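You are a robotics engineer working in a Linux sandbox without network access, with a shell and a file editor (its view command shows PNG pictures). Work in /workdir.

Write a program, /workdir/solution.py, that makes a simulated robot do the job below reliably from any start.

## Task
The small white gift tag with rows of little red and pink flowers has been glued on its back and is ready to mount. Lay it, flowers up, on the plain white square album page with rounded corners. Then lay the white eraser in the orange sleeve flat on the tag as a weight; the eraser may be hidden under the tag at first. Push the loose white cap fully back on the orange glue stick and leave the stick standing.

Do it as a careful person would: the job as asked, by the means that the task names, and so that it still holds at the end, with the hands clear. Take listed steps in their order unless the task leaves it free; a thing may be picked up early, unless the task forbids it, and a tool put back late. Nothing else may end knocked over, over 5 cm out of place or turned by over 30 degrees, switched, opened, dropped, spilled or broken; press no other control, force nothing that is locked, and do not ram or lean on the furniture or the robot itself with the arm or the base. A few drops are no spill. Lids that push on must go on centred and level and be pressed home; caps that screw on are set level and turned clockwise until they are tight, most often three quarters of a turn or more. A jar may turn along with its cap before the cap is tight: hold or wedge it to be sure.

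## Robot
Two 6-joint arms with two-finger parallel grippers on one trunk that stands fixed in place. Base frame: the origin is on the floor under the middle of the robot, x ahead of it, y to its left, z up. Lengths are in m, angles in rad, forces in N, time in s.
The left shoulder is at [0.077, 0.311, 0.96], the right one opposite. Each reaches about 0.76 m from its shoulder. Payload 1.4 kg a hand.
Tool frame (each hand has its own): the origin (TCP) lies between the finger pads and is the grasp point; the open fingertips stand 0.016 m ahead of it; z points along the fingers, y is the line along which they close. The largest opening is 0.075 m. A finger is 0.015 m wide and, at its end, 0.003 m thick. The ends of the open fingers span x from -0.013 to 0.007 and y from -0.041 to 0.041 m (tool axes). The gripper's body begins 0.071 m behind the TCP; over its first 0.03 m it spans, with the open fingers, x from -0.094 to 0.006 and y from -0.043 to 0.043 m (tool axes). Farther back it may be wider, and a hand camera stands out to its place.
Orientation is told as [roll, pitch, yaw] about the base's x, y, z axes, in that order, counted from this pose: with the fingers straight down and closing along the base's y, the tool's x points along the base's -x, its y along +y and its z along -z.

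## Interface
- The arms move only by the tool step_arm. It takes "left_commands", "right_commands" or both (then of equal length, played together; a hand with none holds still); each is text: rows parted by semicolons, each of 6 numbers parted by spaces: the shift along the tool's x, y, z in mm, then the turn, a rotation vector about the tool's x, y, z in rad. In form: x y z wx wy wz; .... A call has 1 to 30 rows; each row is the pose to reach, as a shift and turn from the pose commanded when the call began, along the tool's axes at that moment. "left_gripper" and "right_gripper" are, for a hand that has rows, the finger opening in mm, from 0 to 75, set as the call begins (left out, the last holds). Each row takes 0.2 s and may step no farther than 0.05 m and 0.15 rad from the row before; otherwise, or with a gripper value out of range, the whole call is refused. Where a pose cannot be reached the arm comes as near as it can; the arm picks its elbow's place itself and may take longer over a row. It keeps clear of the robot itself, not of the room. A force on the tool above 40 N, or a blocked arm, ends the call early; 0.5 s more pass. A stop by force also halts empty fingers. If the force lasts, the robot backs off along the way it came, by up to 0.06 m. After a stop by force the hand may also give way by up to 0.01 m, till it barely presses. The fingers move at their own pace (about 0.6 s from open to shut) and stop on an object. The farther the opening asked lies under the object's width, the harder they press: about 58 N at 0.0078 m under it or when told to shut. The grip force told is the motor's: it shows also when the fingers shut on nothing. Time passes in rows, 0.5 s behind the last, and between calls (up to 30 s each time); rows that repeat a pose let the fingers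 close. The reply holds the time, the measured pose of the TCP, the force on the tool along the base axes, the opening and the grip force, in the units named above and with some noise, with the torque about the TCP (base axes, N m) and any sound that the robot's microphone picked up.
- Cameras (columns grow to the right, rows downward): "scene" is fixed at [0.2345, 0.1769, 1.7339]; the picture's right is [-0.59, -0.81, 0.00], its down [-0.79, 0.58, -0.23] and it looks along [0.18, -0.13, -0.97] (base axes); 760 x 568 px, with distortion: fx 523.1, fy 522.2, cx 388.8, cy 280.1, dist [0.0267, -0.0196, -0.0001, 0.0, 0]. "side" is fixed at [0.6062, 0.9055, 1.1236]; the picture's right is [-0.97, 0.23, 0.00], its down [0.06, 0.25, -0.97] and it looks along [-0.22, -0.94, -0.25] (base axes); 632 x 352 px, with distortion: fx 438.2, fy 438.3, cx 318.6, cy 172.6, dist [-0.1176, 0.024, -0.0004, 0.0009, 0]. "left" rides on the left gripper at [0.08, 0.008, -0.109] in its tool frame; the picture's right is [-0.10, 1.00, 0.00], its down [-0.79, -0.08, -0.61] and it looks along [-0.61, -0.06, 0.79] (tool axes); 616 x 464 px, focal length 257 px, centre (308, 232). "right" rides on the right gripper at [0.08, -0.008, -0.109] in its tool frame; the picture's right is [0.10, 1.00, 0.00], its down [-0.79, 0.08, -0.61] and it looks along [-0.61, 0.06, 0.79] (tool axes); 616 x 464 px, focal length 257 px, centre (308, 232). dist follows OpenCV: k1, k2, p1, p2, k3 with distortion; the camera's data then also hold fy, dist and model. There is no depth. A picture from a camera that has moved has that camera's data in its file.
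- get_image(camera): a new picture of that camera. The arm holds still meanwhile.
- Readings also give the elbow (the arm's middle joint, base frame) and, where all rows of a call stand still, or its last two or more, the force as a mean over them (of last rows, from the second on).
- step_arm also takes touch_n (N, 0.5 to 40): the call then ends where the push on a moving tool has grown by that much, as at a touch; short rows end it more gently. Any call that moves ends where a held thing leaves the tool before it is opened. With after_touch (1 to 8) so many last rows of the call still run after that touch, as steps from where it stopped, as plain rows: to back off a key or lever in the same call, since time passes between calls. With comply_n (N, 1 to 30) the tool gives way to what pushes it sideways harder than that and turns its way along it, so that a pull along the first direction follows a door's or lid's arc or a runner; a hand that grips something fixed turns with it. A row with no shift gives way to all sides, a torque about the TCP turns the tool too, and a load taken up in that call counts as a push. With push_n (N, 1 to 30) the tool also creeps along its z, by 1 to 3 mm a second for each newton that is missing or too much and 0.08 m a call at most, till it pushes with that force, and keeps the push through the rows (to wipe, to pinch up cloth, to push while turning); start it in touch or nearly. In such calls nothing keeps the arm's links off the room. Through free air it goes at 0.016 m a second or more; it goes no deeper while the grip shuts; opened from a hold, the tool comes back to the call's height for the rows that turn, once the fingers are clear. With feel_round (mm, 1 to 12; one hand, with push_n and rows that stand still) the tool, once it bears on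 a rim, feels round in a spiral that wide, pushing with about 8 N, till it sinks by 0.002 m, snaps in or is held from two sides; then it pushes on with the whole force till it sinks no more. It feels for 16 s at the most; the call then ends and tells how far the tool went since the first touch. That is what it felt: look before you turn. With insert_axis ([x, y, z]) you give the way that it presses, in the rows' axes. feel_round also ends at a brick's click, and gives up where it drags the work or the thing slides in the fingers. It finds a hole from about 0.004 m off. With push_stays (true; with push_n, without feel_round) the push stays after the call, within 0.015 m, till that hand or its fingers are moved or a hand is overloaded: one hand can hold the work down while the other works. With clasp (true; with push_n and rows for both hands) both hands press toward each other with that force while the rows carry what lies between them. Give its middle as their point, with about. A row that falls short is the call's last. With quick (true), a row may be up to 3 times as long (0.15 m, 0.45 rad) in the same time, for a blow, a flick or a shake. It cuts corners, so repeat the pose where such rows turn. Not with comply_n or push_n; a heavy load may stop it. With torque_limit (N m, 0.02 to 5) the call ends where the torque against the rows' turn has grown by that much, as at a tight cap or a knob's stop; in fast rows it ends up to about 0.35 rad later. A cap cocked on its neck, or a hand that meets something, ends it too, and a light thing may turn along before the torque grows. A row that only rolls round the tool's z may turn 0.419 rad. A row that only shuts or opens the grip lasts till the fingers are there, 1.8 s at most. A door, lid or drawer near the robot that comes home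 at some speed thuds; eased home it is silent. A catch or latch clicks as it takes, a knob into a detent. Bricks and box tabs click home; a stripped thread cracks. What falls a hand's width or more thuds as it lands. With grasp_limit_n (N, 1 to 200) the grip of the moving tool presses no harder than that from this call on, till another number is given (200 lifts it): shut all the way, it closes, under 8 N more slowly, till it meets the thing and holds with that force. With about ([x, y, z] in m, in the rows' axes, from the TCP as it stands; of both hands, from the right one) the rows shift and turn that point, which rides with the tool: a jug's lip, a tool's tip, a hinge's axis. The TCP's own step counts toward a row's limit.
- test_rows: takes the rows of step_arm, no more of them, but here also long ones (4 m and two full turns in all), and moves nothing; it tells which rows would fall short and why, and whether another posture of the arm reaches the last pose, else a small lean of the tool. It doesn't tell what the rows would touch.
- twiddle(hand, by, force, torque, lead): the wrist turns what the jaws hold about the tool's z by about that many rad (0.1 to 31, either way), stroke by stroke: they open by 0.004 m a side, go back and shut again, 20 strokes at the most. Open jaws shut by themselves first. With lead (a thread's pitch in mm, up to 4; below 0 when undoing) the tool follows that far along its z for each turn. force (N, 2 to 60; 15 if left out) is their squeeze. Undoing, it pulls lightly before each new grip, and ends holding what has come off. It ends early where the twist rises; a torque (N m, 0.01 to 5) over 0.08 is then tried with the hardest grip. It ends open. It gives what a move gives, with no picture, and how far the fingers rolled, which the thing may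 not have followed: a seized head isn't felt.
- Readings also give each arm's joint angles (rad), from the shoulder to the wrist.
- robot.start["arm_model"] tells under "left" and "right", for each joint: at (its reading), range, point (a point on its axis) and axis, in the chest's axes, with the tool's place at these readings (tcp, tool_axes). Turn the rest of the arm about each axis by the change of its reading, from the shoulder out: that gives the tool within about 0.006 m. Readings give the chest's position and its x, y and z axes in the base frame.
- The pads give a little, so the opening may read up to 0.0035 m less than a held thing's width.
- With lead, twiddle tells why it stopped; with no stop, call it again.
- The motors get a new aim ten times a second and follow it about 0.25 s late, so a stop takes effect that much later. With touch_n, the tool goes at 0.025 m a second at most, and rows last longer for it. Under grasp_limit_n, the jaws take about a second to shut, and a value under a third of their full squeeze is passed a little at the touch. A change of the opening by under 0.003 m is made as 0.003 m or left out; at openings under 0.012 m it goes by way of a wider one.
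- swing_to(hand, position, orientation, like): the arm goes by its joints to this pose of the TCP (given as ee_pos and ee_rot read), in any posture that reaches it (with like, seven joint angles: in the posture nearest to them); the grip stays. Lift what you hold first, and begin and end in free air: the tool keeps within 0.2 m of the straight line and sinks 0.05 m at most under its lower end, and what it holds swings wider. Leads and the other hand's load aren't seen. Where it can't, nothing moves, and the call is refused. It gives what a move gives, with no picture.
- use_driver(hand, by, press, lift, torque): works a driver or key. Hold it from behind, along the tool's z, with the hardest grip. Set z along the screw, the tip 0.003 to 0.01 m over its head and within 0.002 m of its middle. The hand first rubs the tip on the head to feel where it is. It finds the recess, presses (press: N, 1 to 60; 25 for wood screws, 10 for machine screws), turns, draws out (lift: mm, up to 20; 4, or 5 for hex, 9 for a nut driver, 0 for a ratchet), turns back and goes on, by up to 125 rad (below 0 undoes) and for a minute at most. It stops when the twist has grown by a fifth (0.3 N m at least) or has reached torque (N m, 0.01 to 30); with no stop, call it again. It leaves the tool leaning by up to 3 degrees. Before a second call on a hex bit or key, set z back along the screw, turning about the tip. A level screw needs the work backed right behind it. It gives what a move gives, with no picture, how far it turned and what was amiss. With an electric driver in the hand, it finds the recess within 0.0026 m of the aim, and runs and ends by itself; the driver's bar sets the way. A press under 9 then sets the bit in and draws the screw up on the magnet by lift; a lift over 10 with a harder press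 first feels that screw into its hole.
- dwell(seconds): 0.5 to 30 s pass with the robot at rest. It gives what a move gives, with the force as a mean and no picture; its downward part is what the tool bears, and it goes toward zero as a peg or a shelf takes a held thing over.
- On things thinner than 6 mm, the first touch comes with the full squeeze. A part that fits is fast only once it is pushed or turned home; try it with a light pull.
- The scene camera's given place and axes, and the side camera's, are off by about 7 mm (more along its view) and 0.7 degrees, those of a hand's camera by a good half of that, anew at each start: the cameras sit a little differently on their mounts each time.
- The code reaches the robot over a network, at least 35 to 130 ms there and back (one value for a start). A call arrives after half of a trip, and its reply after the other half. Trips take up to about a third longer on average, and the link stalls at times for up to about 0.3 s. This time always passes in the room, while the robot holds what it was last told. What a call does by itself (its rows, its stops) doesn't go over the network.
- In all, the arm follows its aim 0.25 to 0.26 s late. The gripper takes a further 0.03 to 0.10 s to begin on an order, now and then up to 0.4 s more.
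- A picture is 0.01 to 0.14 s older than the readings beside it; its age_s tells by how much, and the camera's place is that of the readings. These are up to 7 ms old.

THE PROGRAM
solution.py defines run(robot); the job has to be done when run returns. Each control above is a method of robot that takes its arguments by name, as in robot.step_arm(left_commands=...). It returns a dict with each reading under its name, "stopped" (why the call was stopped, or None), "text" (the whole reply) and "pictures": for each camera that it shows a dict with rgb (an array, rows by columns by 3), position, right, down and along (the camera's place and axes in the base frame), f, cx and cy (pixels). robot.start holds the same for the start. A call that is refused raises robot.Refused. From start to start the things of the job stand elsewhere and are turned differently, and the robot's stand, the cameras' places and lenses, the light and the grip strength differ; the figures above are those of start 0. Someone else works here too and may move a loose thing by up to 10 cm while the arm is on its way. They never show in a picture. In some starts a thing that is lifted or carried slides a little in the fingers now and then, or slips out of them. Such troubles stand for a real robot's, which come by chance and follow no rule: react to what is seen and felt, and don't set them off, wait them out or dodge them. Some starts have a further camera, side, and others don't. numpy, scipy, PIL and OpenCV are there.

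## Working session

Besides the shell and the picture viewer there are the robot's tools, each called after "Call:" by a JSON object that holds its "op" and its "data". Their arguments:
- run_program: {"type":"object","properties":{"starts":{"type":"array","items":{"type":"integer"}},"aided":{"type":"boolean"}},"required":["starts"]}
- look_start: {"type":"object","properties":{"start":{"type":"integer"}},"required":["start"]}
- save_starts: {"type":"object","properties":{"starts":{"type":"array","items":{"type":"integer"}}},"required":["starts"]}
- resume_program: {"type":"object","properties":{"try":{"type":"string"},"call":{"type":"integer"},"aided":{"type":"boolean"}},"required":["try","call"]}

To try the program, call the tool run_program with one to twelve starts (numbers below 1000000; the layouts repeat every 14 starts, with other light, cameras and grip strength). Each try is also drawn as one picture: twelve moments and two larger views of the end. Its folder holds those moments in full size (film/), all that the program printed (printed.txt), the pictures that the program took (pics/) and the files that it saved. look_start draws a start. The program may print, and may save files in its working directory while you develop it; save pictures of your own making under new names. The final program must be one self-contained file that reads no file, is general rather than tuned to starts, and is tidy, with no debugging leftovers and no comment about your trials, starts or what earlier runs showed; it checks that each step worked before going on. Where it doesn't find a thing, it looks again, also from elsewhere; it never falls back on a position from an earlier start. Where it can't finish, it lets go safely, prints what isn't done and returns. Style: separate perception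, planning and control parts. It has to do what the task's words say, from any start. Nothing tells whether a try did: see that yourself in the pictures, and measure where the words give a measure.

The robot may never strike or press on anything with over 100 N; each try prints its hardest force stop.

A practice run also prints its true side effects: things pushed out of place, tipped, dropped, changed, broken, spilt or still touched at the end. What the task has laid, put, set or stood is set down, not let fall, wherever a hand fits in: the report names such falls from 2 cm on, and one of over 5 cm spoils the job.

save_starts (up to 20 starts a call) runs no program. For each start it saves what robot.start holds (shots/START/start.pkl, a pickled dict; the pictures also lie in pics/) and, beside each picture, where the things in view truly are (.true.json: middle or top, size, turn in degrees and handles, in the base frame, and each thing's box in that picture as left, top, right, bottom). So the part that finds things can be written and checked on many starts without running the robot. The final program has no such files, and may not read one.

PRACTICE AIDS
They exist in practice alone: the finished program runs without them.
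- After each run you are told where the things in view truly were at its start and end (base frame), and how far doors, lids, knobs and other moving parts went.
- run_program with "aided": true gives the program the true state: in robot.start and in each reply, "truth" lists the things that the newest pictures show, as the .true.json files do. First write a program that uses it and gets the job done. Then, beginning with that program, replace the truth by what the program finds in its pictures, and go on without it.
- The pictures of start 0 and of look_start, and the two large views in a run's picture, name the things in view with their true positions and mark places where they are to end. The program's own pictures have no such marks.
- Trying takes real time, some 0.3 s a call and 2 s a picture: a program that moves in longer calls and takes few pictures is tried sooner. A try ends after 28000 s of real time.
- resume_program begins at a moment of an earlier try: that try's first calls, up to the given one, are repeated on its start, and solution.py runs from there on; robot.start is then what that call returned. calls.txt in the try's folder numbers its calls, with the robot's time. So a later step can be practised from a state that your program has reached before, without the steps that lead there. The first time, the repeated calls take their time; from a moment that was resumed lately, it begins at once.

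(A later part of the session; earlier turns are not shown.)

Call:
{"op": "run_program", "data": {"starts": [124,125,126,127,128,129,130,131,132,133,134,135]}}

```text
start 124: the program ran to its end; ended at 130 s after 107 calls; force stops 0; side effects: none; picture: runs/089_start124/film.png
truly, at the start (base frame, m): floral tag middle [0.549, 0.21, 0.772], turned -90.0 degrees; album page middle [0.674, -0.007, 0.76], turned -150.0 degrees; eraser middle [0.55, 0.21, 0.766], turned -90.0 degrees; glue stick middle [0.543, -0.143, 0.803], turned -72.0 degrees; glue stick cap middle [0.49, -0.2, 0.777], turned -90.0 degrees; glue core middle [0.543, -0.143, 0.823], slid to -0.0 (shut 0.0, open 0.012); glue stick knob middle [0.543, -0.143, 0.764], turned to -0.0 degrees (shut 0.0, open 720.0)
truly, at the end (base frame, m): floral tag middle [0.676, -0.008, 0.761], turned -137.0 degrees; album page middle [0.674, -0.007, 0.76], turned -150.0 degrees; eraser middle [0.67, -0.006, 0.767], turned -125.0 degrees; glue stick middle [0.542, -0.143, 0.803], turned -72.0 degrees
truly, parts that move: glue core slides from 0 (shut) to 12 (open) mm: -0 at the start, -0 to -0 on the way, 0 at the end; glue stick knob turns from 0 (shut) to 720 (open) degrees: -0 at the start, -0 to -0 on the way, 0 at the end; clip jaw turns from 0 (shut) to 32 (open) degrees: 2 at the start, 2 to 2 on the way, 2 at the end; tag end turns from 0 (shut) to 80 (open) degrees: 0 at the start, 0 to 0 on the way, 0 at the end; tin lid turns from 0 (shut) to 115 (open) degrees: -0 at the start, -0 to -0 on the way, -0 at the end; booklet cover turns from 0 (shut) to 178 (open) degrees: -0 at the start, -0 to -0 on the way, -0 at the end; tag end turns from 0 (shut) to 80 (open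) degrees: -0 at the start, -0 to -0 on the way, -0 at the end; tag end turns from 0 (shut) to 80 (open) degrees: 0 at the start, 0 to 0 on the way, -0 at the end

start 125: the program ran to its end; ended at 132 s after 117 calls; force stops 0; side effects: none; picture: runs/089_start125/film.png
truly, at the start (base frame, m): floral tag middle [0.499, 0.21, 0.772], turned -90.0 degrees; album page middle [0.559, 0.062, 0.76], turned -159.0 degrees; eraser middle [0.5, 0.21, 0.766], turned -90.0 degrees; glue stick middle [0.61, -0.207, 0.803], turned -128.0 degrees; glue stick cap middle [0.44, -0.2, 0.777], turned -90.0 degrees; glue core middle [0.61, -0.207, 0.823], slid to -0.0 (shut 0.0, open 0.012); glue stick knob middle [0.61, -0.207, 0.764], turned to -0.0 degrees (shut 0.0, open 720.0)
truly, at the end (base frame, m): floral tag middle [0.562, 0.065, 0.761], turned -71.0 degrees; album page middle [0.559, 0.062, 0.76], turned -159.0 degrees; eraser middle [0.566, 0.058, 0.767], turned -71.0 degrees; glue stick middle [0.61, -0.207, 0.803], turned -128.0 degrees
truly, parts that move: glue core slides from 0 (shut) to 12 (open) mm: -0 at the start, -0 to -0 on the way, 0 at the end; glue stick knob turns from 0 (shut) to 720 (open) degrees: -0 at the start, -0 to 0.2 on the way, 0.2 at the end; clip jaw turns from 0 (shut) to 32 (open) degrees: 2 at the start, 2 to 2 on the way, 2 at the end; tag end turns from 0 (shut) to 80 (open) degrees: 0 at the start, 0 to 0 on the way, 0 at the end; tin lid turns from 0 (shut) to 115 (open) degrees: -0 at the start, -0 to -0 on the way, -0 at the end; booklet cover turns from 0 (shut) to 178 (open) degrees: -0 at the start, -0 to -0 on the way, -0 at the end; tag end turns from 0 (shut) to 80 (open) degrees: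 -0 at the start, -0 to -0 on the way, -0 at the end; tag end turns from 0 (shut) to 80 (open) degrees: 0 at the start, 0 to 0 on the way, 0 at the end

start 126: the program ran to its end; ended at 124 s after 103 calls; force stops 0; side effects: none; picture: runs/089_start126/film.png
truly, at the start (base frame, m): floral tag middle [0.549, 0.26, 0.772], turned -90.0 degrees; album page middle [0.501, -0.004, 0.76], turned -84.0 degrees; eraser middle [0.55, 0.26, 0.766], turned -90.0 degrees; glue stick middle [0.564, -0.086, 0.803], turned 30.0 degrees; glue stick cap middle [0.49, -0.15, 0.777], turned -90.0 degrees; glue core middle [0.564, -0.086, 0.823], slid to -0.0 (shut 0.0, open 0.012); glue stick knob middle [0.564, -0.086, 0.764], turned to -0.0 degrees (shut 0.0, open 720.0)
truly, at the end (base frame, m): floral tag middle [0.505, -0.003, 0.761], turned -86.0 degrees; album page middle [0.501, -0.004, 0.76], turned -84.0 degrees; eraser middle [0.502, -0.004, 0.767], turned -85.0 degrees; glue stick middle [0.563, -0.087, 0.803], turned 30.0 degrees
truly, parts that move: glue core slides from 0 (shut) to 12 (open) mm: -0 at the start, -0 to -0 on the way, -0 at the end; glue stick knob turns from 0 (shut) to 720 (open) degrees: -0 at the start, -0 to -0 on the way, -0 at the end; tag end turns from 0 (shut) to 80 (open) degrees: 0 at the start, 0 to 0 on the way, 0 at the end; clip jaw turns from 0 (shut) to 32 (open) degrees: 2 at the start, 2 to 2 on the way, 2 at the end; tin lid turns from 0 (shut) to 115 (open) degrees: -0 at the start, -0 to -0 on the way, -0 at the end; booklet cover turns from 0 (shut) to 178 (open) degrees: -0 at the start, -0 to -0 on the way, -0 at the end; tag end turns from 0 (shut) to 80 (open) degrees: -0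 at the start, -0 to -0 on the way, -0 at the end; pliers handle turns from 0 (shut) to 8 (open) degrees: -0 at the start, -0 to -0 on the way, -0 at the end

start 127: the program ran to its end; ended at 131 s after 107 calls; force stops 0; side effects: none; picture: runs/089_start127/film.png
truly, at the start (base frame, m): floral tag middle [0.499, 0.26, 0.772], turned -90.0 degrees; album page middle [0.464, -0.014, 0.76], turned -2.0 degrees; eraser middle [0.5, 0.26, 0.766], turned -90.0 degrees; glue stick middle [0.477, -0.237, 0.803], turned -41.0 degrees; glue stick cap middle [0.44, -0.15, 0.777], turned -90.0 degrees; glue core middle [0.477, -0.237, 0.823], slid to -0.0 (shut 0.0, open 0.012); glue stick knob middle [0.477, -0.237, 0.764], turned to -0.0 degrees (shut 0.0, open 720.0)
truly, at the end (base frame, m): floral tag middle [0.468, -0.014, 0.761], turned -93.0 degrees; album page middle [0.464, -0.014, 0.76], turned -2.0 degrees; eraser middle [0.465, -0.014, 0.767], turned -91.0 degrees; glue stick middle [0.474, -0.236, 0.803], turned -41.0 degrees; glue stick cap middle [0.474, -0.236, 0.841], turned -101.0 degrees; glue stick knob middle [0.474, -0.236, 0.764], turned to -0.0 degrees (shut 0.0, open 720.0)
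truly, parts that move: glue core slides from 0 (shut) to 12 (open) mm: -0 at the start, -0 to -0 on the way, -0 at the end; glue stick knob turns from 0 (shut) to 720 (open) degrees: -0 at the start, -0 to -0 on the way, -0 at the end; clip jaw turns from 0 (shut) to 32 (open) degrees: 2 at the start, 2 to 2 on the way, 2 at the end; tag end turns from 0 (shut) to 80 (open) degrees: 0 at the start, 0 to 0 on the way, 0 at the end; tin lid turns from 0 (shut) to 115 (open) degrees: -0 at the start, -0 to -0 on the way, -0 at the end; booklet cover turns from 0 (shut) to 178 (open) degrees: -0 at the start, -0 to -0 on the way, -0 at the end; tag end turns from 0 (shut) to 80 (open) degrees: -0 at the start, -0 to -0 on the way, -0 at the end; pliers handle turns from 0 (shut) to 8 (open) degrees: -0 at the start, -0 to -0 on the way, -0 at the end

start 128: the program ran to its end; ended at 143 s after 119 calls; force stops 0; side effects: none; picture: runs/089_start128/film.png
truly, at the start (base frame, m): floral tag middle [0.499, 0.26, 0.772], turned -90.0 degrees; album page middle [0.594, 0.105, 0.76], turned 44.0 degrees; eraser middle [0.5, 0.26, 0.766], turned -90.0 degrees; glue stick middle [0.596, -0.162, 0.803], turned -56.0 degrees; glue stick cap middle [0.44, -0.15, 0.777], turned -90.0 degrees; glue core middle [0.596, -0.162, 0.823], slid to -0.0 (shut 0.0, open 0.012); glue stick knob middle [0.596, -0.162, 0.764], turned to -0.0 degrees (shut 0.0, open 720.0)
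truly, at the end (base frame, m): floral tag middle [0.596, 0.104, 0.761], turned -136.0 degrees; album page middle [0.594, 0.105, 0.76], turned 44.0 degrees; eraser middle [0.597, 0.101, 0.767], turned -134.0 degrees; glue stick middle [0.595, -0.163, 0.803], turned -55.0 degrees
truly, parts that move: glue core slides from 0 (shut) to 12 (open) mm: -0 at the start, -0 to -0 on the way, 0 at the end; glue stick knob turns from 0 (shut) to 720 (open) degrees: -0 at the start, -0 to 0.2 on the way, 0.2 at the end; clip jaw turns from 0 (shut) to 32 (open) degrees: 2 at the start, 2 to 2 on the way, 2 at the end; tag end turns from 0 (shut) to 80 (open) degrees: 0 at the start, 0 to 0 on the way, 0 at the end; tin lid turns from 0 (shut) to 115 (open) degrees: -0 at the start, -0 to -0 on the way, -0 at the end; booklet cover turns from 0 (shut) to 178 (open) degrees: -0 at the start, -0 to -0 on the way, -0 at the end; tag end turns from 0 (shut) to 80 (open) degrees: -0 at the start, -0 to -0 on the way, -0 at the end; tag end turns from 0 (shut) to 80 (open) degrees: 0 at the start, 0 to 0 on the way, 0 at the end

start 129: the program ran to its end; ended at 134 s after 112 calls; force stops 0; side effects: none; picture: runs/089_start129/film.png
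truly, at the start (base frame, m): floral tag middle [0.499, 0.26, 0.772], turned -90.0 degrees; album page middle [0.531, 0.076, 0.76], turned 136.0 degrees; eraser middle [0.5, 0.26, 0.766], turned -90.0 degrees; glue stick middle [0.544, -0.124, 0.803], turned -104.0 degrees; glue stick cap middle [0.44, -0.15, 0.777], turned -90.0 degrees; glue core middle [0.544, -0.124, 0.823], slid to -0.0 (shut 0.0, open 0.012); glue stick knob middle [0.544, -0.124, 0.764], turned to -0.0 degrees (shut 0.0, open 720.0)
truly, at the end (base frame, m): floral tag middle [0.532, 0.076, 0.761], turned -135.0 degrees; album page middle [0.531, 0.076, 0.76], turned 136.0 degrees; eraser middle [0.527, 0.075, 0.767], turned -135.0 degrees; glue stick middle [0.543, -0.124, 0.803], turned -104.0 degrees
truly, parts that move: glue core slides from 0 (shut) to 12 (open) mm: -0 at the start, -0 to -0 on the way, 0 at the end; glue stick knob turns from 0 (shut) to 720 (open) degrees: -0 at the start, -0 to -0 on the way, 0 at the end; clip jaw turns from 0 (shut) to 32 (open) degrees: 2 at the start, 2 to 2 on the way, 2 at the end; tag end turns from 0 (shut) to 80 (open) degrees: 0 at the start, 0 to 0 on the way, 0 at the end; tin lid turns from 0 (shut) to 115 (open) degrees: -0 at the start, -0 to -0 on the way, -0 at the end; booklet cover turns from 0 (shut) to 178 (open) degrees: -0 at the start, -0 to -0 on the way, -0 at the end; tag end turns from 0 (shut) to 80 (open) degrees: -0 at the start, -0 to -0 on the way, -0 at the end; tag end turns from 0 (shut) to 80 (open) degrees: 0 at the start, 0 to 0 on the way, 0 at the end

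start 130: the program ran to its end; ended at 126 s after 102 calls; force stops 0; side effects: none; picture: runs/089_start130/film.png
truly, at the start (base frame, m): floral tag middle [0.499, 0.21, 0.772], turned -90.0 degrees; album page middle [0.586, -0.077, 0.76], turned -80.0 degrees; eraser middle [0.5, 0.21, 0.766], turned -90.0 degrees; glue stick middle [0.453, -0.326, 0.803], turned -100.0 degrees; glue core middle [0.453, -0.326, 0.823], slid to -0.0 (shut 0.0, open 0.012); glue stick cap middle [0.44, -0.2, 0.777], turned -90.0 degrees; glue stick knob middle [0.453, -0.326, 0.764], turned to -0.0 degrees (shut 0.0, open 720.0); plain gift tag middle [0.683, 0.415, 0.76], turned 121.0 degrees
truly, at the end (base frame, m): floral tag middle [0.586, -0.08, 0.761], turned -149.0 degrees; album page middle [0.586, -0.077, 0.76], turned -80.0 degrees; eraser middle [0.581, -0.079, 0.767], turned -138.0 degrees; glue stick middle [0.452, -0.327, 0.803], turned -99.0 degrees; glue stick cap middle [0.452, -0.327, 0.841], turned -109.0 degrees; glue stick knob middle [0.452, -0.327, 0.764], turned to 0.0 degrees (shut 0.0, open 720.0)
truly, parts that move: glue core slides from 0 (shut) to 12 (open) mm: -0 at the start, -0 to -0 on the way, 0 at the end; glue stick knob turns from 0 (shut) to 720 (open) degrees: -0 at the start, -0 to -0 on the way, 0 at the end; clip jaw turns from 0 (shut) to 32 (open) degrees: 2 at the start, 2 to 2 on the way, 2 at the end; tag end turns from 0 (shut) to 80 (open) degrees: 0 at the start, 0 to 0 on the way, 0 at the end; tin lid turns from 0 (shut) to 115 (open) degrees: -0 at the start, -0 to -0 on the way, -0 at the end; booklet cover turns from 0 (shut) to 178 (open) degrees: -0 at the start, -0 to -0 on the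 way, -0 at the end; tag end turns from 0 (shut) to 80 (open) degrees: 0 at the start, 0 to 0 on the way, 0 at the end; tag end turns from 0 (shut) to 80 (open) degrees: -0 at the start, -0 to -0 on the way, -0 at the end

start 131: the program ran to its end; ended at 134 s after 111 calls; force stops 0; side effects: none; picture: runs/089_start131/film.png
truly, at the start (base frame, m): floral tag middle [0.499, 0.21, 0.772], turned -90.0 degrees; album page middle [0.452, 0.008, 0.76], turned 45.0 degrees; eraser middle [0.5, 0.21, 0.766], turned -90.0 degrees; glue stick middle [0.591, -0.196, 0.803], turned 0.0 degrees; glue stick cap middle [0.44, -0.2, 0.777], turned -90.0 degrees; glue core middle [0.591, -0.196, 0.823], slid to -0.0 (shut 0.0, open 0.012); glue stick knob middle [0.591, -0.196, 0.764], turned to -0.0 degrees (shut 0.0, open 720.0)
truly, at the end (base frame, m): floral tag middle [0.456, 0.005, 0.761], turned -136.0 degrees; album page middle [0.452, 0.008, 0.76], turned 45.0 degrees; eraser middle [0.451, 0.003, 0.767], turned -135.0 degrees; glue stick middle [0.591, -0.196, 0.803], turned 0.0 degrees; glue stick cap middle [0.591, -0.196, 0.841], turned -97.0 degrees
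truly, parts that move: glue core slides from 0 (shut) to 12 (open) mm: -0 at the start, -0 to -0 on the way, -0 at the end; glue stick knob turns from 0 (shut) to 720 (open) degrees: -0 at the start, -0 to -0 on the way, -0 at the end; clip jaw turns from 0 (shut) to 32 (open) degrees: 2 at the start, 2 to 2 on the way, 2 at the end; tag end turns from 0 (shut) to 80 (open) degrees: 0 at the start, 0 to 0 on the way, 0 at the end; tin lid turns from 0 (shut) to 115 (open) degrees: -0 at the start, -0 to -0 on the way, -0 at the end; booklet cover turns from 0 (shut) to 178 (open) degrees: -0 at the start, -0 to -0 on the way, -0 at the end; tag end turns from 0 (shut) to 80 (open) degrees: -0 at the start, -0 to -0 on the way, -0 at the end; tag end turns from 0 (shut) to 80 (open) degrees: 0 at the start, 0 to 0 on the way, 0 at the end

start 132: the program ran to its end; ended at 155 s after 140 calls; force stops 0; side effects: none; picture: runs/089_start132/film.png
truly, at the start (base frame, m): floral tag middle [0.499, 0.26, 0.772], turned -90.0 degrees; album page middle [0.531, -0.038, 0.76], turned 34.0 degrees; eraser middle [0.5, 0.26, 0.766], turned -90.0 degrees; glue stick middle [0.603, -0.134, 0.803], turned 88.0 degrees; glue stick cap middle [0.44, -0.15, 0.777], turned -90.0 degrees; glue core middle [0.603, -0.134, 0.823], slid to -0.0 (shut 0.0, open 0.012); glue stick knob middle [0.603, -0.134, 0.764], turned to -0.0 degrees (shut 0.0, open 720.0)
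truly, at the end (base frame, m): floral tag middle [0.531, -0.038, 0.761], turned -144.0 degrees; album page middle [0.531, -0.038, 0.76], turned 34.0 degrees; eraser middle [0.53, -0.041, 0.767], turned -142.0 degrees; glue stick middle [0.601, -0.135, 0.803], turned 89.0 degrees
truly, parts that move: glue core slides from 0 (shut) to 12 (open) mm: -0 at the start, -0 to -0 on the way, -0 at the end; glue stick knob turns from 0 (shut) to 720 (open) degrees: -0 at the start, -0 to -0 on the way, -0 at the end; tag end turns from 0 (shut) to 80 (open) degrees: 0 at the start, 0 to 0 on the way, 0 at the end; clip jaw turns from 0 (shut) to 32 (open) degrees: 2 at the start, 2 to 2 on the way, 2 at the end; tin lid turns from 0 (shut) to 115 (open) degrees: -0 at the start, -0 to -0 on the way, -0 at the end; tag end turns from 0 (shut) to 80 (open) degrees: 0 at the start, 0 to 0 on the way, 0 at the end; tag end turns from 0 (shut) to 80 (open) degrees: -0 at the start, -0 to -0 on the way, -0 at the end; booklet cover turns from 0 (shut) to 178 (open) degrees: -0 at the start, -0 to -0 on the way, -0 at the end

start 133: the program ran to its end; ended at 155 s after 132 calls; force stops 0; side effects: none; picture: runs/089_start133/film.png
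truly, at the start (base frame, m): floral tag middle [0.499, 0.21, 0.772], turned -90.0 degrees; album page middle [0.446, 0.028, 0.76], turned 34.0 degrees; eraser middle [0.5, 0.21, 0.766], turned -90.0 degrees; glue stick middle [0.515, -0.344, 0.803], turned -141.0 degrees; glue stick cap middle [0.44, -0.2, 0.777], turned -90.0 degrees; glue core middle [0.515, -0.344, 0.823], slid to -0.0 (shut 0.0, open 0.012); glue stick knob middle [0.515, -0.344, 0.764], turned to -0.0 degrees (shut 0.0, open 720.0)
truly, at the end (base frame, m): floral tag middle [0.447, 0.025, 0.761], turned -147.0 degrees; album page middle [0.446, 0.028, 0.76], turned 34.0 degrees; eraser middle [0.443, 0.025, 0.767], turned -147.0 degrees; glue stick middle [0.516, -0.344, 0.803], turned -141.0 degrees; glue stick cap middle [0.516, -0.344, 0.841], turned -112.0 degrees; glue core middle [0.516, -0.344, 0.823], slid to 0.0 (shut 0.0, open 0.012); glue stick knob middle [0.516, -0.344, 0.764], turned to 0.0 degrees (shut 0.0, open 720.0)
truly, parts that move: glue core slides from 0 (shut) to 12 (open) mm: -0 at the start, -0 to -0 on the way, 0 at the end; glue stick knob turns from 0 (shut) to 720 (open) degrees: -0 at the start, -0 to -0 on the way, 0 at the end; clip jaw turns from 0 (shut) to 32 (open) degrees: 2 at the start, 2 to 2 on the way, 2 at the end; tag end turns from 0 (shut) to 80 (open) degrees: 0 at the start, 0 to 0 on the way, 0 at the end; tin lid turns from 0 (shut) to 115 (open) degrees: -0 at the start, -0 to -0 on the way, -0 at the end; booklet cover turns from 0 (shut) to 178 (open) degrees: -0 at the start, -0 to -0 on the way, -0 at the end; tag end turns from 0 (shut) to 80 (open) degrees: -0 at the start, -0 to -0 on the way, -0 at the end; tag end turns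 from 0 (shut) to 80 (open) degrees: 0 at the start, 0 to 0 on the way, -0 at the end

start 134: the program ran to its end; ended at 123 s after 110 calls; force stops 0; side effects: none; picture: runs/089_start134/film.png
truly, at the start (base frame, m): floral tag middle [0.549, 0.21, 0.772], turned -90.0 degrees; album page middle [0.571, 0.095, 0.76], turned 118.0 degrees; eraser middle [0.55, 0.21, 0.766], turned -90.0 degrees; glue stick middle [0.464, -0.254, 0.803], turned 128.0 degrees; glue core middle [0.464, -0.254, 0.823], slid to -0.0 (shut 0.0, open 0.012); glue stick knob middle [0.464, -0.254, 0.764], turned to -0.0 degrees (shut 0.0, open 720.0); glue stick cap middle [0.49, -0.2, 0.777], turned -90.0 degrees
truly, at the end (base frame, m): floral tag middle [0.572, 0.099, 0.761], turned -63.0 degrees; album page middle [0.571, 0.095, 0.76], turned 118.0 degrees; eraser middle [0.574, 0.095, 0.767], turned -62.0 degrees; glue stick middle [0.462, -0.254, 0.803], turned 128.0 degrees; glue stick cap middle [0.462, -0.254, 0.841], turned -121.0 degrees; glue stick knob middle [0.462, -0.254, 0.764], turned to 0.0 degrees (shut 0.0, open 720.0)
truly, parts that move: glue core slides from 0 (shut) to 12 (open) mm: -0 at the start, -0 to -0 on the way, 0 at the end; glue stick knob turns from 0 (shut) to 720 (open) degrees: -0 at the start, -0 to -0 on the way, 0 at the end; clip jaw turns from 0 (shut) to 32 (open) degrees: 2 at the start, 2 to 2 on the way, 2 at the end; tag end turns from 0 (shut) to 80 (open) degrees: 0 at the start, 0 to 0 on the way, 0 at the end; tin lid turns from 0 (shut) to 115 (open) degrees: -0 at the start, -0 to -0 on the way, -0 at the end; booklet cover turns from 0 (shut) to 178 (open) degrees: -0 at the start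, -0 to -0 on the way, -0 at the end; tag end turns from 0 (shut) to 80 (open) degrees: -0 at the start, -0 to -0 on the way, -0 at the end; tag end turns from 0 (shut) to 80 (open) degrees: -0 at the start, -0 to -0 on the way, -0 at the end

start 135: the program ran to its end; ended at 129 s after 114 calls; force stops 0; side effects: none; picture: runs/089_start135/film.png
truly, at the start (base frame, m): floral tag middle [0.449, 0.26, 0.772], turned -90.0 degrees; album page middle [0.499, 0.016, 0.76], turned 67.0 degrees; eraser middle [0.45, 0.26, 0.766], turned -90.0 degrees; glue stick middle [0.445, -0.126, 0.803], turned -148.0 degrees; glue core middle [0.445, -0.126, 0.823], slid to -0.0 (shut 0.0, open 0.012); glue stick cap middle [0.39, -0.15, 0.777], turned -90.0 degrees; glue stick knob middle [0.445, -0.126, 0.764], turned to -0.0 degrees (shut 0.0, open 720.0); plain gift tag middle [0.633, 0.465, 0.76], turned 121.0 degrees; tag end middle [0.656, 0.479, 0.76], turned to 0.0 degrees (shut 0.0, open 80.0)
truly, at the end (base frame, m): floral tag middle [0.505, 0.012, 0.761], turned -114.0 degrees; album page middle [0.499, 0.016, 0.76], turned 67.0 degrees; eraser middle [0.504, 0.008, 0.767], turned -112.0 degrees; glue stick middle [0.443, -0.127, 0.803], turned -148.0 degrees; glue stick cap middle [0.443, -0.127, 0.841], turned -86.0 degrees; glue core middle [0.443, -0.127, 0.823], slid to -0.0 (shut 0.0, open 0.012); rubber stamp middle [0.65, -0.46, 0.792], turned -80.0 degrees; plain gift tag middle [0.633, 0.465, 0.76], turned 121.0 degrees; glue stick knob middle [0.443, -0.127, 0.764], turned to -0.0 degrees (shut 0.0, open 720.0)
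truly, parts that move: glue core slides from 0 (shut) to 12 (open) mm: -0 at the start, -0 to -0 on the way, -0 at the end; glue stick knob turns from 0 (shut) to 720 (open) degrees: -0 at the start, -0 to -0 on the way, -0 at the end; tag end turns from 0 (shut) to 80 (open) degrees: 0 at the start, 0 to 0 on the way, 0 at the end; tag end turns from 0 (shut) to 80 (open) degrees: 0 at the start, 0 to 0 on the way, 0 at the end; clip jaw turns from 0 (shut) to 32 (open) degrees: 2 at the start, 2 to 2 on the way, 2 at the end; tin lid turns from 0 (shut) to 115 (open) degrees: -0 at the start, -0 to -0 on the way, -0 at the end; booklet cover turns from 0 (shut) to 178 (open) degrees: -0 at the start, -0 to -0 on the way, -0 at the end; tag end turns from 0 (shut) to 80 (open) degrees: -0 at the start, -0 to -0 on the way, -0 at the end
```

```bash
cd /workdir && cat runs/089_*/printed.txt | head; python3 - <<'EOF'
import glob, json, numpy as np, cv2
tiles=[]
for s in range(124,136):
    d='runs/089_start%d'%s
    f=sorted(glob.glob(d+'/pics/*_right.png'))[-1]
    im=cv2.imread(f)
    c=im[120:340,220:400]
    c=cv2.resize(c,None,fx=1.4,fy=1.4,interpolation=cv2.INTER_CUBIC)
    cv2.putText(c,str(s),(5,20),0,0.7,(0,0,255),2)
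    tiles.append(c)
cv2.imwrite('v/caps089.png',np.vstack([np.hstack(tiles[:6]),np.hstack(tiles[6:])]))
EOF
for s in 128 129 132 133 135; do echo $s $(ls runs/089_start$s/pics | grep png | grep -c left) $(ls runs/089_start$s/pics | grep png | grep -c right) $(ls runs/089_start$s/pics | grep png | grep -c scene); done; ls runs/089_start132 runs/089_start132/film; for s in $(seq 124 135); do echo -n "$s:$(ls runs/089_start$s/pics | grep -c left.png)/$(ls runs/089_start$s/pics | grep -c right.png) "; done
```

```text
128 16 16 4
129 16 18 4
132 18 19 4
133 18 19 5
135 16 16 4
runs/089_start132:
calls.txt
film
film.png
pics
printed.txt
solution.py

runs/089_start132/film:
00_0s.png
01_8s.png
02_22s.png
03_35s.png
04_54s.png
05_66s.png
06_82s.png
07_94s.png
08_105s.png
09_121s.png
10_145s.png
11_155s.png
124:16/16 125:16/16 126:16/16 127:16/16 128:16/16 129:16/18 130:16/16 131:16/18 132:18/19 133:18/19 134:16/16 135:16/16 
```

View /workdir/v/caps089.png

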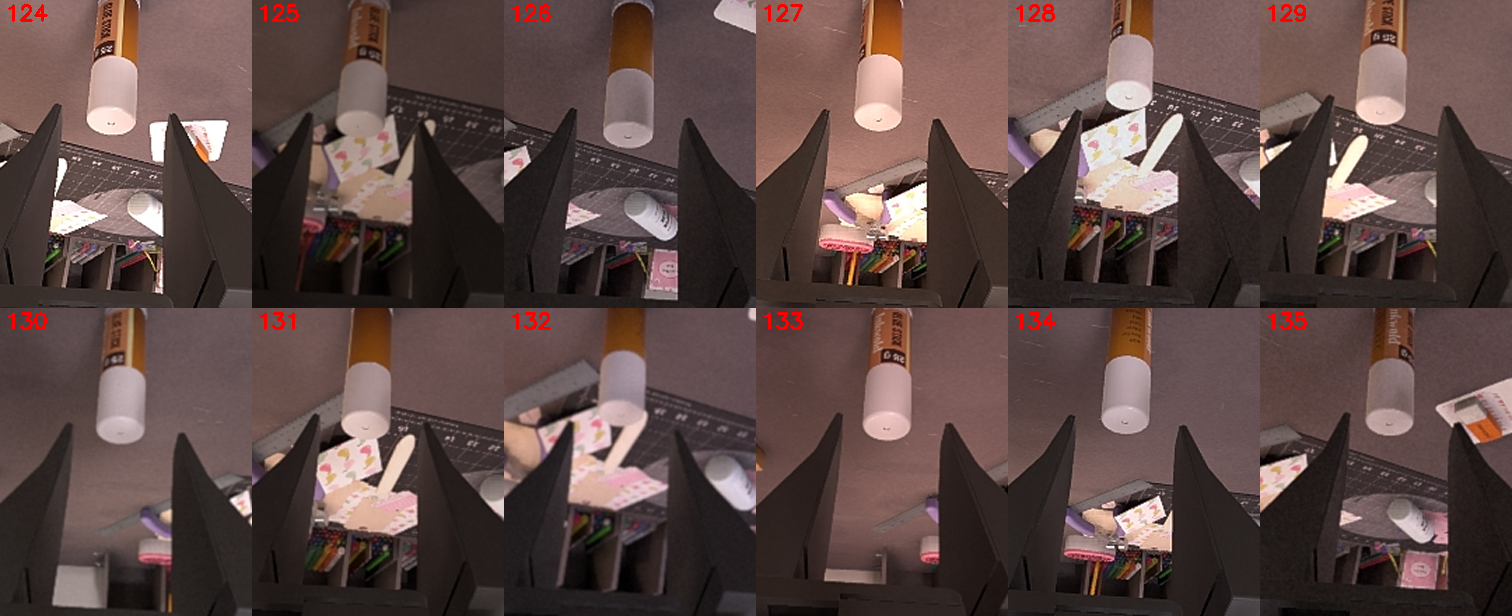

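```bash
cd /workdir && python3 - <<'EOF'
import glob, json, numpy as np, cv2
rows=[]
for s in (132,133):
    d='runs/089_start%d'%s
    fs=sorted(glob.glob(d+'/pics/*_left.png'))[9:15]
    tiles=[]
    for f in fs:
        j=json.load(open(f.replace('.png','.json')))
        im=cv2.resize(cv2.imread(f),None,fx=0.42,fy=0.42,interpolation=cv2.INTER_AREA)
        cv2.putText(im,'%d %s'%(s,f.split('/')[-1][:3]),(5,16),0,0.55,(0,0,255),2)
        tiles.append(im); print(s,f.split('/')[-1],np.round(j.get('position',j.get('pos',[0,0,0])),3))
    rows.append(np.hstack(tiles))
cv2.imwrite('v/left089.png',np.vstack(rows))
EOF
```

```text
132 047_left.png [0.345 0.283 0.966]
132 050_left.png [0.38  0.272 0.85 ]
132 057_left.png [0.423 0.26  0.969]
132 059_left.png [0.453 0.252 0.851]
132 062_left.png [0.445 0.25  0.831]
132 069_left.png [0.445 0.249 0.838]
133 048_left.png [0.349 0.245 0.965]
133 051_left.png [0.379 0.214 0.867]
133 061_left.png [0.275 0.276 0.966]
133 064_left.png [0.294 0.286 0.868]
133 067_left.png [0.289 0.287 0.847]
133 073_left.png [0.288 0.287 0.856]
```

View /workdir/v/left089.png

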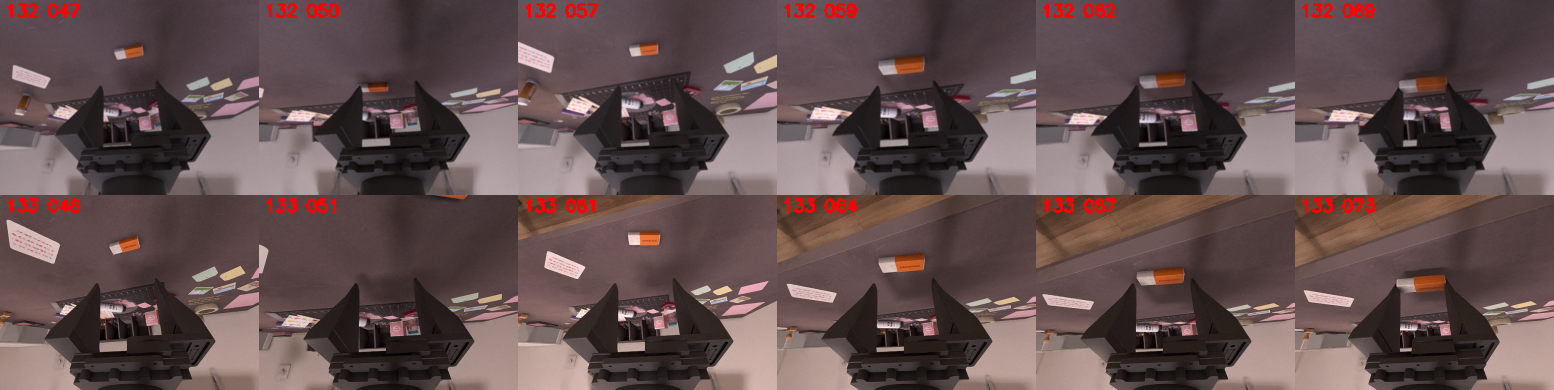

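View /workdir/runs/089_start132/film.png

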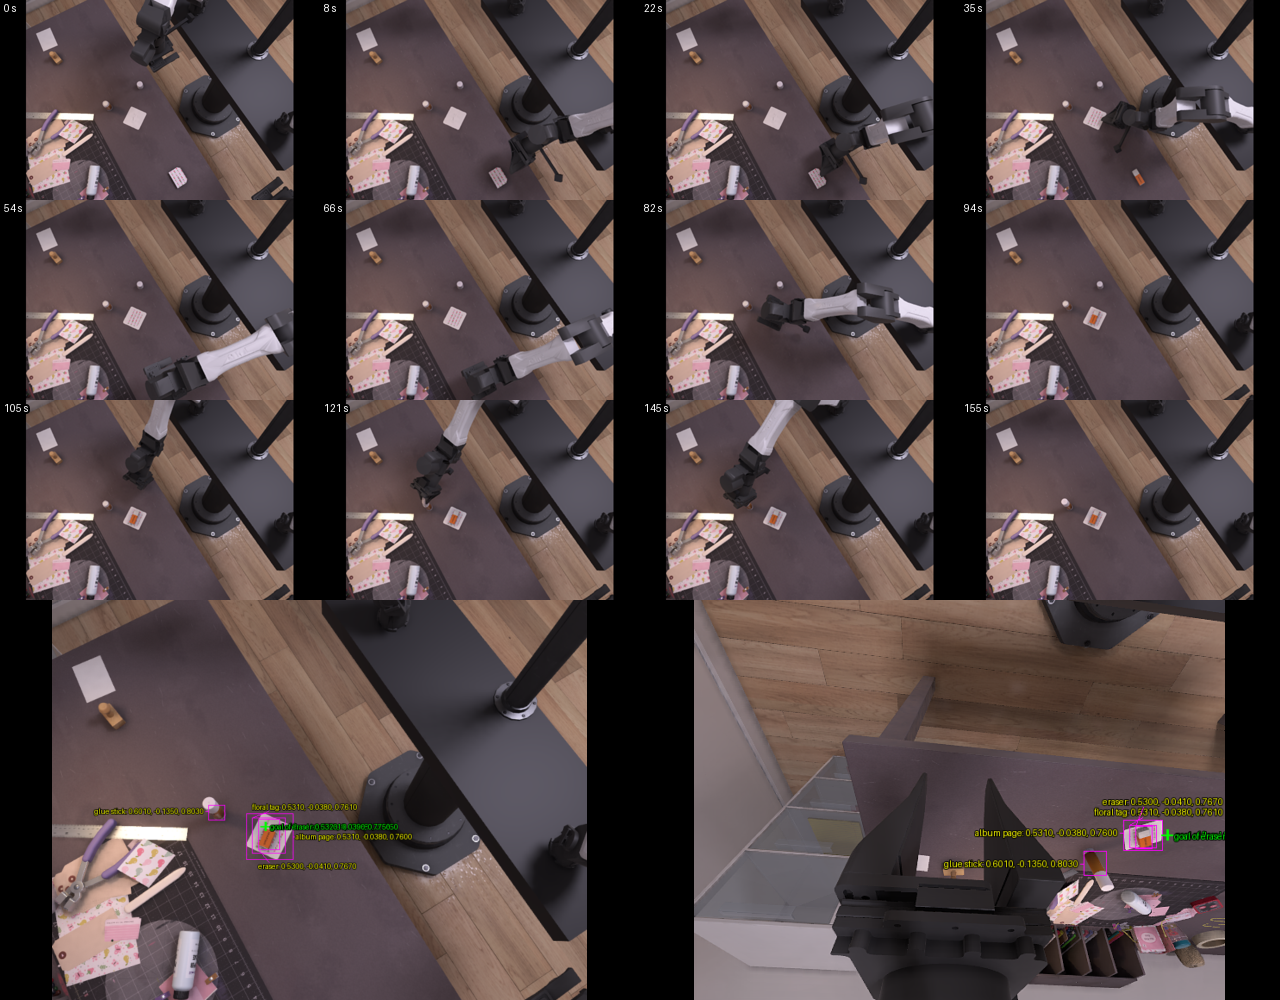

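Call:
{"op": "run_program", "data": {"starts": [136,137,138,139,140,141,142,143]}}

```text
start 136: the program ran to its end; ended at 151 s after 135 calls; force stops 0; side effects: none; picture: runs/090_start136/film.png
truly, at the start (base frame, m): floral tag middle [0.499, 0.21, 0.772], turned -90.0 degrees; album page middle [0.482, -0.049, 0.76], turned 90.0 degrees; eraser middle [0.5, 0.21, 0.766], turned -90.0 degrees; glue stick middle [0.491, -0.258, 0.803], turned -103.0 degrees; glue core middle [0.491, -0.258, 0.823], slid to -0.0 (shut 0.0, open 0.012); glue stick cap middle [0.44, -0.2, 0.777], turned -90.0 degrees; glue stick knob middle [0.491, -0.258, 0.764], turned to -0.0 degrees (shut 0.0, open 720.0)
truly, at the end (base frame, m): floral tag middle [0.485, -0.046, 0.761], turned -89.0 degrees; album page middle [0.482, -0.049, 0.76], turned 90.0 degrees; eraser middle [0.488, -0.052, 0.767], turned -89.0 degrees; glue stick middle [0.489, -0.258, 0.803], turned -103.0 degrees; glue stick cap middle [0.489, -0.258, 0.841], turned -102.0 degrees; glue stick knob middle [0.489, -0.258, 0.764], turned to 0.0 degrees (shut 0.0, open 720.0)
truly, parts that move: glue core slides from 0 (shut) to 12 (open) mm: -0 at the start, -0 to -0 on the way, 0 at the end; glue stick knob turns from 0 (shut) to 720 (open) degrees: -0 at the start, -0 to -0 on the way, 0 at the end; tag end turns from 0 (shut) to 80 (open) degrees: 0 at the start, 0 to 0 on the way, 0 at the end; clip jaw turns from 0 (shut) to 32 (open) degrees: 2 at the start, 2 to 2 on the way, 2 at the end; tin lid turns from 0 (shut) to 115 (open) degrees: -0 at the start, -0 to -0 on the way, -0 at the end; booklet cover turns from 0 (shut) to 178 (open) degrees: -0 at the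 start, -0 to -0 on the way, -0 at the end; tag end turns from 0 (shut) to 80 (open) degrees: -0 at the start, -0 to -0 on the way, -0 at the end; tag end turns from 0 (shut) to 80 (open) degrees: 0 at the start, 0 to 0 on the way, 0 at the end

start 137: the program ran to its end; ended at 143 s after 129 calls; force stops 0; side effects: none; picture: runs/090_start137/film.png
truly, at the start (base frame, m): floral tag middle [0.499, 0.21, 0.772], turned -90.0 degrees; album page middle [0.523, 0.034, 0.76], turned -85.0 degrees; eraser middle [0.5, 0.21, 0.766], turned -90.0 degrees; glue stick middle [0.622, -0.227, 0.803], turned 18.0 degrees; glue stick cap middle [0.44, -0.2, 0.777], turned -90.0 degrees; glue core middle [0.622, -0.227, 0.823], slid to -0.0 (shut 0.0, open 0.012); glue stick knob middle [0.622, -0.227, 0.764], turned to -0.0 degrees (shut 0.0, open 720.0)
truly, at the end (base frame, m): floral tag middle [0.526, 0.035, 0.761], turned -86.0 degrees; album page middle [0.523, 0.034, 0.76], turned -85.0 degrees; eraser middle [0.527, 0.03, 0.767], turned -86.0 degrees; glue stick middle [0.622, -0.227, 0.803], turned 18.0 degrees
truly, parts that move: glue core slides from 0 (shut) to 12 (open) mm: -0 at the start, -0 to -0 on the way, 0 at the end; glue stick knob turns from 0 (shut) to 720 (open) degrees: -0 at the start, -0 to 0.1 on the way, 0.1 at the end; tag end turns from 0 (shut) to 80 (open) degrees: 0 at the start, 0 to 0 on the way, 0 at the end; clip jaw turns from 0 (shut) to 32 (open) degrees: 2 at the start, 2 to 2 on the way, 2 at the end; tin lid turns from 0 (shut) to 115 (open) degrees: -0 at the start, -0 to -0 on the way, -0 at the end; booklet cover turns from 0 (shut) to 178 (open) degrees: -0 at the start, -0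 to -0 on the way, -0 at the end; tag end turns from 0 (shut) to 80 (open) degrees: -0 at the start, -0 to -0 on the way, -0 at the end; tag end turns from 0 (shut) to 80 (open) degrees: 0 at the start, 0 to 0 on the way, 0 at the end

start 138: the program ran to its end; ended at 136 s after 112 calls; force stops 0; side effects: none; picture: runs/090_start138/film.png
truly, at the start (base frame, m): floral tag middle [0.549, 0.21, 0.772], turned -90.0 degrees; album page middle [0.674, -0.007, 0.76], turned -150.0 degrees; eraser middle [0.55, 0.21, 0.766], turned -90.0 degrees; glue stick middle [0.543, -0.143, 0.803], turned -72.0 degrees; glue stick cap middle [0.49, -0.2, 0.777], turned -90.0 degrees; glue core middle [0.543, -0.143, 0.823], slid to -0.0 (shut 0.0, open 0.012); glue stick knob middle [0.543, -0.143, 0.764], turned to -0.0 degrees (shut 0.0, open 720.0)
truly, at the end (base frame, m): floral tag middle [0.676, -0.006, 0.761], turned -137.0 degrees; album page middle [0.674, -0.007, 0.76], turned -150.0 degrees; eraser middle [0.674, -0.008, 0.767], turned -125.0 degrees; glue stick middle [0.543, -0.143, 0.803], turned -72.0 degrees
truly, parts that move: glue core slides from 0 (shut) to 12 (open) mm: -0 at the start, -0 to -0 on the way, -0 at the end; glue stick knob turns from 0 (shut) to 720 (open) degrees: -0 at the start, -0 to -0 on the way, -0 at the end; clip jaw turns from 0 (shut) to 32 (open) degrees: 2 at the start, 2 to 2 on the way, 2 at the end; tag end turns from 0 (shut) to 80 (open) degrees: 0 at the start, 0 to 0 on the way, 0 at the end; tin lid turns from 0 (shut) to 115 (open) degrees: -0 at the start, -0 to -0 on the way, -0 at the end; booklet cover turns from 0 (shut) to 178 (open) degrees: -0 at the start, -0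 to -0 on the way, -0 at the end; tag end turns from 0 (shut) to 80 (open) degrees: -0 at the start, -0 to -0 on the way, -0 at the end; tag end turns from 0 (shut) to 80 (open) degrees: 0 at the start, 0 to 0 on the way, -0 at the end

start 139: the program ran to its end; ended at 135 s after 118 calls; force stops 0; side effects: none; picture: runs/090_start139/film.png
truly, at the start (base frame, m): floral tag middle [0.499, 0.21, 0.772], turned -90.0 degrees; album page middle [0.559, 0.062, 0.76], turned -159.0 degrees; eraser middle [0.5, 0.21, 0.766], turned -90.0 degrees; glue stick middle [0.61, -0.207, 0.803], turned -128.0 degrees; glue stick cap middle [0.44, -0.2, 0.777], turned -90.0 degrees; glue core middle [0.61, -0.207, 0.823], slid to -0.0 (shut 0.0, open 0.012); glue stick knob middle [0.61, -0.207, 0.764], turned to -0.0 degrees (shut 0.0, open 720.0)
truly, at the end (base frame, m): floral tag middle [0.56, 0.066, 0.761], turned -69.0 degrees; album page middle [0.559, 0.062, 0.76], turned -159.0 degrees; eraser middle [0.557, 0.065, 0.767], turned -68.0 degrees; glue stick middle [0.61, -0.208, 0.803], turned -128.0 degrees
truly, parts that move: glue core slides from 0 (shut) to 12 (open) mm: -0 at the start, -0 to -0 on the way, 0 at the end; glue stick knob turns from 0 (shut) to 720 (open) degrees: -0 at the start, -0 to 0.1 on the way, 0.1 at the end; clip jaw turns from 0 (shut) to 32 (open) degrees: 2 at the start, 2 to 2 on the way, 2 at the end; tag end turns from 0 (shut) to 80 (open) degrees: 0 at the start, 0 to 0 on the way, 0 at the end; tin lid turns from 0 (shut) to 115 (open) degrees: -0 at the start, -0 to -0 on the way, -0 at the end; booklet cover turns from 0 (shut) to 178 (open) degrees: -0 at the start, -0 to -0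 on the way, -0 at the end; tag end turns from 0 (shut) to 80 (open) degrees: -0 at the start, -0 to -0 on the way, -0 at the end; tag end turns from 0 (shut) to 80 (open) degrees: 0 at the start, 0 to 0 on the way, 0 at the end

start 140: the program ran to its end; ended at 141 s after 119 calls; force stops 0; side effects: none; picture: runs/090_start140/film.png
truly, at the start (base frame, m): floral tag middle [0.549, 0.26, 0.772], turned -90.0 degrees; album page middle [0.501, -0.004, 0.76], turned -84.0 degrees; eraser middle [0.55, 0.26, 0.766], turned -90.0 degrees; glue stick middle [0.564, -0.086, 0.803], turned 30.0 degrees; glue stick cap middle [0.49, -0.15, 0.777], turned -90.0 degrees; glue core middle [0.564, -0.086, 0.823], slid to -0.0 (shut 0.0, open 0.012); glue stick knob middle [0.564, -0.086, 0.764], turned to -0.0 degrees (shut 0.0, open 720.0)
truly, at the end (base frame, m): floral tag middle [0.503, -0.004, 0.761], turned -84.0 degrees; album page middle [0.501, -0.004, 0.76], turned -84.0 degrees; eraser middle [0.502, -0.006, 0.767], turned -83.0 degrees; glue stick middle [0.563, -0.086, 0.803], turned 29.0 degrees
truly, parts that move: glue core slides from 0 (shut) to 12 (open) mm: -0 at the start, -0 to -0 on the way, 0 at the end; glue stick knob turns from 0 (shut) to 720 (open) degrees: -0 at the start, -0 to 0.1 on the way, 0.1 at the end; clip jaw turns from 0 (shut) to 32 (open) degrees: 2 at the start, 2 to 2 on the way, 2 at the end; tag end turns from 0 (shut) to 80 (open) degrees: 0 at the start, 0 to 0 on the way, 0 at the end; tin lid turns from 0 (shut) to 115 (open) degrees: -0 at the start, -0 to -0 on the way, -0 at the end; booklet cover turns from 0 (shut) to 178 (open) degrees: -0 at the start, -0 to -0 on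 the way, -0 at the end; tag end turns from 0 (shut) to 80 (open) degrees: -0 at the start, -0 to -0 on the way, -0 at the end; tag end turns from 0 (shut) to 80 (open) degrees: 0 at the start, 0 to 0 on the way, 0 at the end

start 141: the program ran to its end; ended at 137 s after 117 calls; force stops 0; side effects: none; picture: runs/090_start141/film.png
truly, at the start (base frame, m): floral tag middle [0.499, 0.26, 0.772], turned -90.0 degrees; album page middle [0.464, -0.014, 0.76], turned -2.0 degrees; eraser middle [0.5, 0.26, 0.766], turned -90.0 degrees; glue stick middle [0.477, -0.237, 0.803], turned -41.0 degrees; glue core middle [0.477, -0.237, 0.823], slid to -0.0 (shut 0.0, open 0.012); glue stick cap middle [0.44, -0.15, 0.777], turned -90.0 degrees; glue stick knob middle [0.477, -0.237, 0.764], turned to -0.0 degrees (shut 0.0, open 720.0)
truly, at the end (base frame, m): floral tag middle [0.468, -0.013, 0.761], turned -93.0 degrees; album page middle [0.464, -0.014, 0.76], turned -2.0 degrees; eraser middle [0.469, -0.019, 0.766], turned -90.0 degrees; glue stick middle [0.475, -0.237, 0.803], turned -41.0 degrees; glue stick cap middle [0.475, -0.237, 0.841], turned -106.0 degrees; glue stick knob middle [0.475, -0.237, 0.764], turned to 0.0 degrees (shut 0.0, open 720.0)
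truly, parts that move: glue core slides from 0 (shut) to 12 (open) mm: -0 at the start, -0 to -0 on the way, 0 at the end; glue stick knob turns from 0 (shut) to 720 (open) degrees: -0 at the start, -0 to -0 on the way, 0 at the end; tag end turns from 0 (shut) to 80 (open) degrees: 0 at the start, 0 to 0 on the way, 0 at the end; clip jaw turns from 0 (shut) to 32 (open) degrees: 2 at the start, 2 to 2 on the way, 2 at the end; tin lid turns from 0 (shut) to 115 (open) degrees: -0 at the start, -0 to -0 on the way, -0 at the end; booklet cover turns from 0 (shut) to 178 (open) degrees: -0 at the start, -0 to -0 on the way, -0 at the end; tag end turns from 0 (shut) to 80 (open) degrees: -0 at the start, -0 to -0 on the way, -0 at the end; tag end turns from 0 (shut) to 80 (open) degrees: 0 at the start, 0 to 0 on the way, 0 at the end

start 142: the program ran to its end; ended at 138 s after 124 calls; force stops 0; side effects: none; picture: runs/090_start142/film.png
truly, at the start (base frame, m): floral tag middle [0.499, 0.26, 0.772], turned -90.0 degrees; album page middle [0.594, 0.105, 0.76], turned 44.0 degrees; eraser middle [0.5, 0.26, 0.766], turned -90.0 degrees; glue stick middle [0.596, -0.162, 0.803], turned -56.0 degrees; glue stick cap middle [0.44, -0.15, 0.777], turned -90.0 degrees; glue core middle [0.596, -0.162, 0.823], slid to -0.0 (shut 0.0, open 0.012); glue stick knob middle [0.596, -0.162, 0.764], turned to -0.0 degrees (shut 0.0, open 720.0)
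truly, at the end (base frame, m): floral tag middle [0.594, 0.103, 0.761], turned -135.0 degrees; album page middle [0.594, 0.105, 0.76], turned 44.0 degrees; eraser middle [0.596, 0.099, 0.767], turned -135.0 degrees; glue stick middle [0.596, -0.163, 0.803], turned -55.0 degrees
truly, parts that move: glue core slides from 0 (shut) to 12 (open) mm: -0 at the start, -0 to -0 on the way, 0 at the end; glue stick knob turns from 0 (shut) to 720 (open) degrees: -0 at the start, -0 to -0 on the way, 0 at the end; clip jaw turns from 0 (shut) to 32 (open) degrees: 2 at the start, 2 to 2 on the way, 2 at the end; tag end turns from 0 (shut) to 80 (open) degrees: 0 at the start, 0 to 0 on the way, 0 at the end; tin lid turns from 0 (shut) to 115 (open) degrees: -0 at the start, -0 to -0 on the way, -0 at the end; booklet cover turns from 0 (shut) to 178 (open) degrees: -0 at the start, -0 to -0 on the way, -0 at the end; tag end turns from 0 (shut) to 80 (open) degrees: -0 at the start, -0 to -0 on the way, -0 at the end; tag end turns from 0 (shut) to 80 (open) degrees: 0 at the start, 0 to 0 on the way, 0 at the end

start 143: the program ran to its end; ended at 135 s after 119 calls; force stops 0; side effects: none; picture: runs/090_start143/film.png
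truly, at the start (base frame, m): floral tag middle [0.499, 0.26, 0.772], turned -90.0 degrees; album page middle [0.531, 0.076, 0.76], turned 136.0 degrees; eraser middle [0.5, 0.26, 0.766], turned -90.0 degrees; glue stick middle [0.544, -0.124, 0.803], turned -104.0 degrees; glue stick cap middle [0.44, -0.15, 0.777], turned -90.0 degrees; glue core middle [0.544, -0.124, 0.823], slid to -0.0 (shut 0.0, open 0.012); glue stick knob middle [0.544, -0.124, 0.764], turned to -0.0 degrees (shut 0.0, open 720.0)
truly, at the end (base frame, m): floral tag middle [0.533, 0.076, 0.761], turned -135.0 degrees; album page middle [0.531, 0.076, 0.76], turned 136.0 degrees; eraser middle [0.528, 0.073, 0.767], turned -135.0 degrees; glue stick middle [0.543, -0.125, 0.803], turned -104.0 degrees
truly, parts that move: glue core slides from 0 (shut) to 12 (open) mm: -0 at the start, -0 to -0 on the way, -0 at the end; glue stick knob turns from 0 (shut) to 720 (open) degrees: -0 at the start, -0 to -0 on the way, -0 at the end; clip jaw turns from 0 (shut) to 32 (open) degrees: 2 at the start, 2 to 2 on the way, 2 at the end; tag end turns from 0 (shut) to 80 (open) degrees: 0 at the start, 0 to 0 on the way, 0 at the end; tin lid turns from 0 (shut) to 115 (open) degrees: -0 at the start, -0 to -0 on the way, -0 at the end; booklet cover turns from 0 (shut) to 178 (open) degrees: -0 at the start, -0 to -0 on the way, -0 at the end; tag end turns from 0 (shut) to 80 (open) degrees: -0 at the start, -0 to -0 on the way, -0 at the end; tag end turns from 0 (shut) to 80 (open) degrees: 0 at the start, 0 to 0 on the way, 0 at the end
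```

```bash
cd /workdir && cat runs/090_*/printed.txt | head; for s in $(seq 136 143); do echo -n "$s:$(ls runs/090_start$s/pics | grep -c left.png)/$(ls runs/090_start$s/pics | grep -c right.png) "; done; python3 - <<'EOF'
import glob, numpy as np, cv2
a,b=[],[]
for s in range(136,144):
    d='runs/090_start%d'%s
    im=cv2.imread(sorted(glob.glob(d+'/pics/*_right.png'))[-1])[110:280,220:400]
    cv2.putText(im,str(s),(5,20),0,0.6,(0,0,255),2); a.append(np.ascontiguousarray(im))
    im=cv2.imread(sorted(glob.glob(d+'/pics/*_left.png'))[-1])[70:240,220:400]
    b.append(im)
cv2.imwrite('v/end090.png',np.vstack([np.hstack(a),np.hstack(b)]))
im=cv2.imread(sorted(glob.glob('runs/090_start141/pics/*_left.png'))[-1])[70:240,200:420]
cv2.imwrite('v/s141.png',cv2.resize(im,None,fx=3,fy=3,interpolation=cv2.INTER_CUBIC))
EOF
echo; cmp solution.py final_c.py && echo same
```

```text
136:18/19 137:16/20 138:16/17 139:16/19 140:18/16 141:16/16 142:18/16 143:18/17 
same
```

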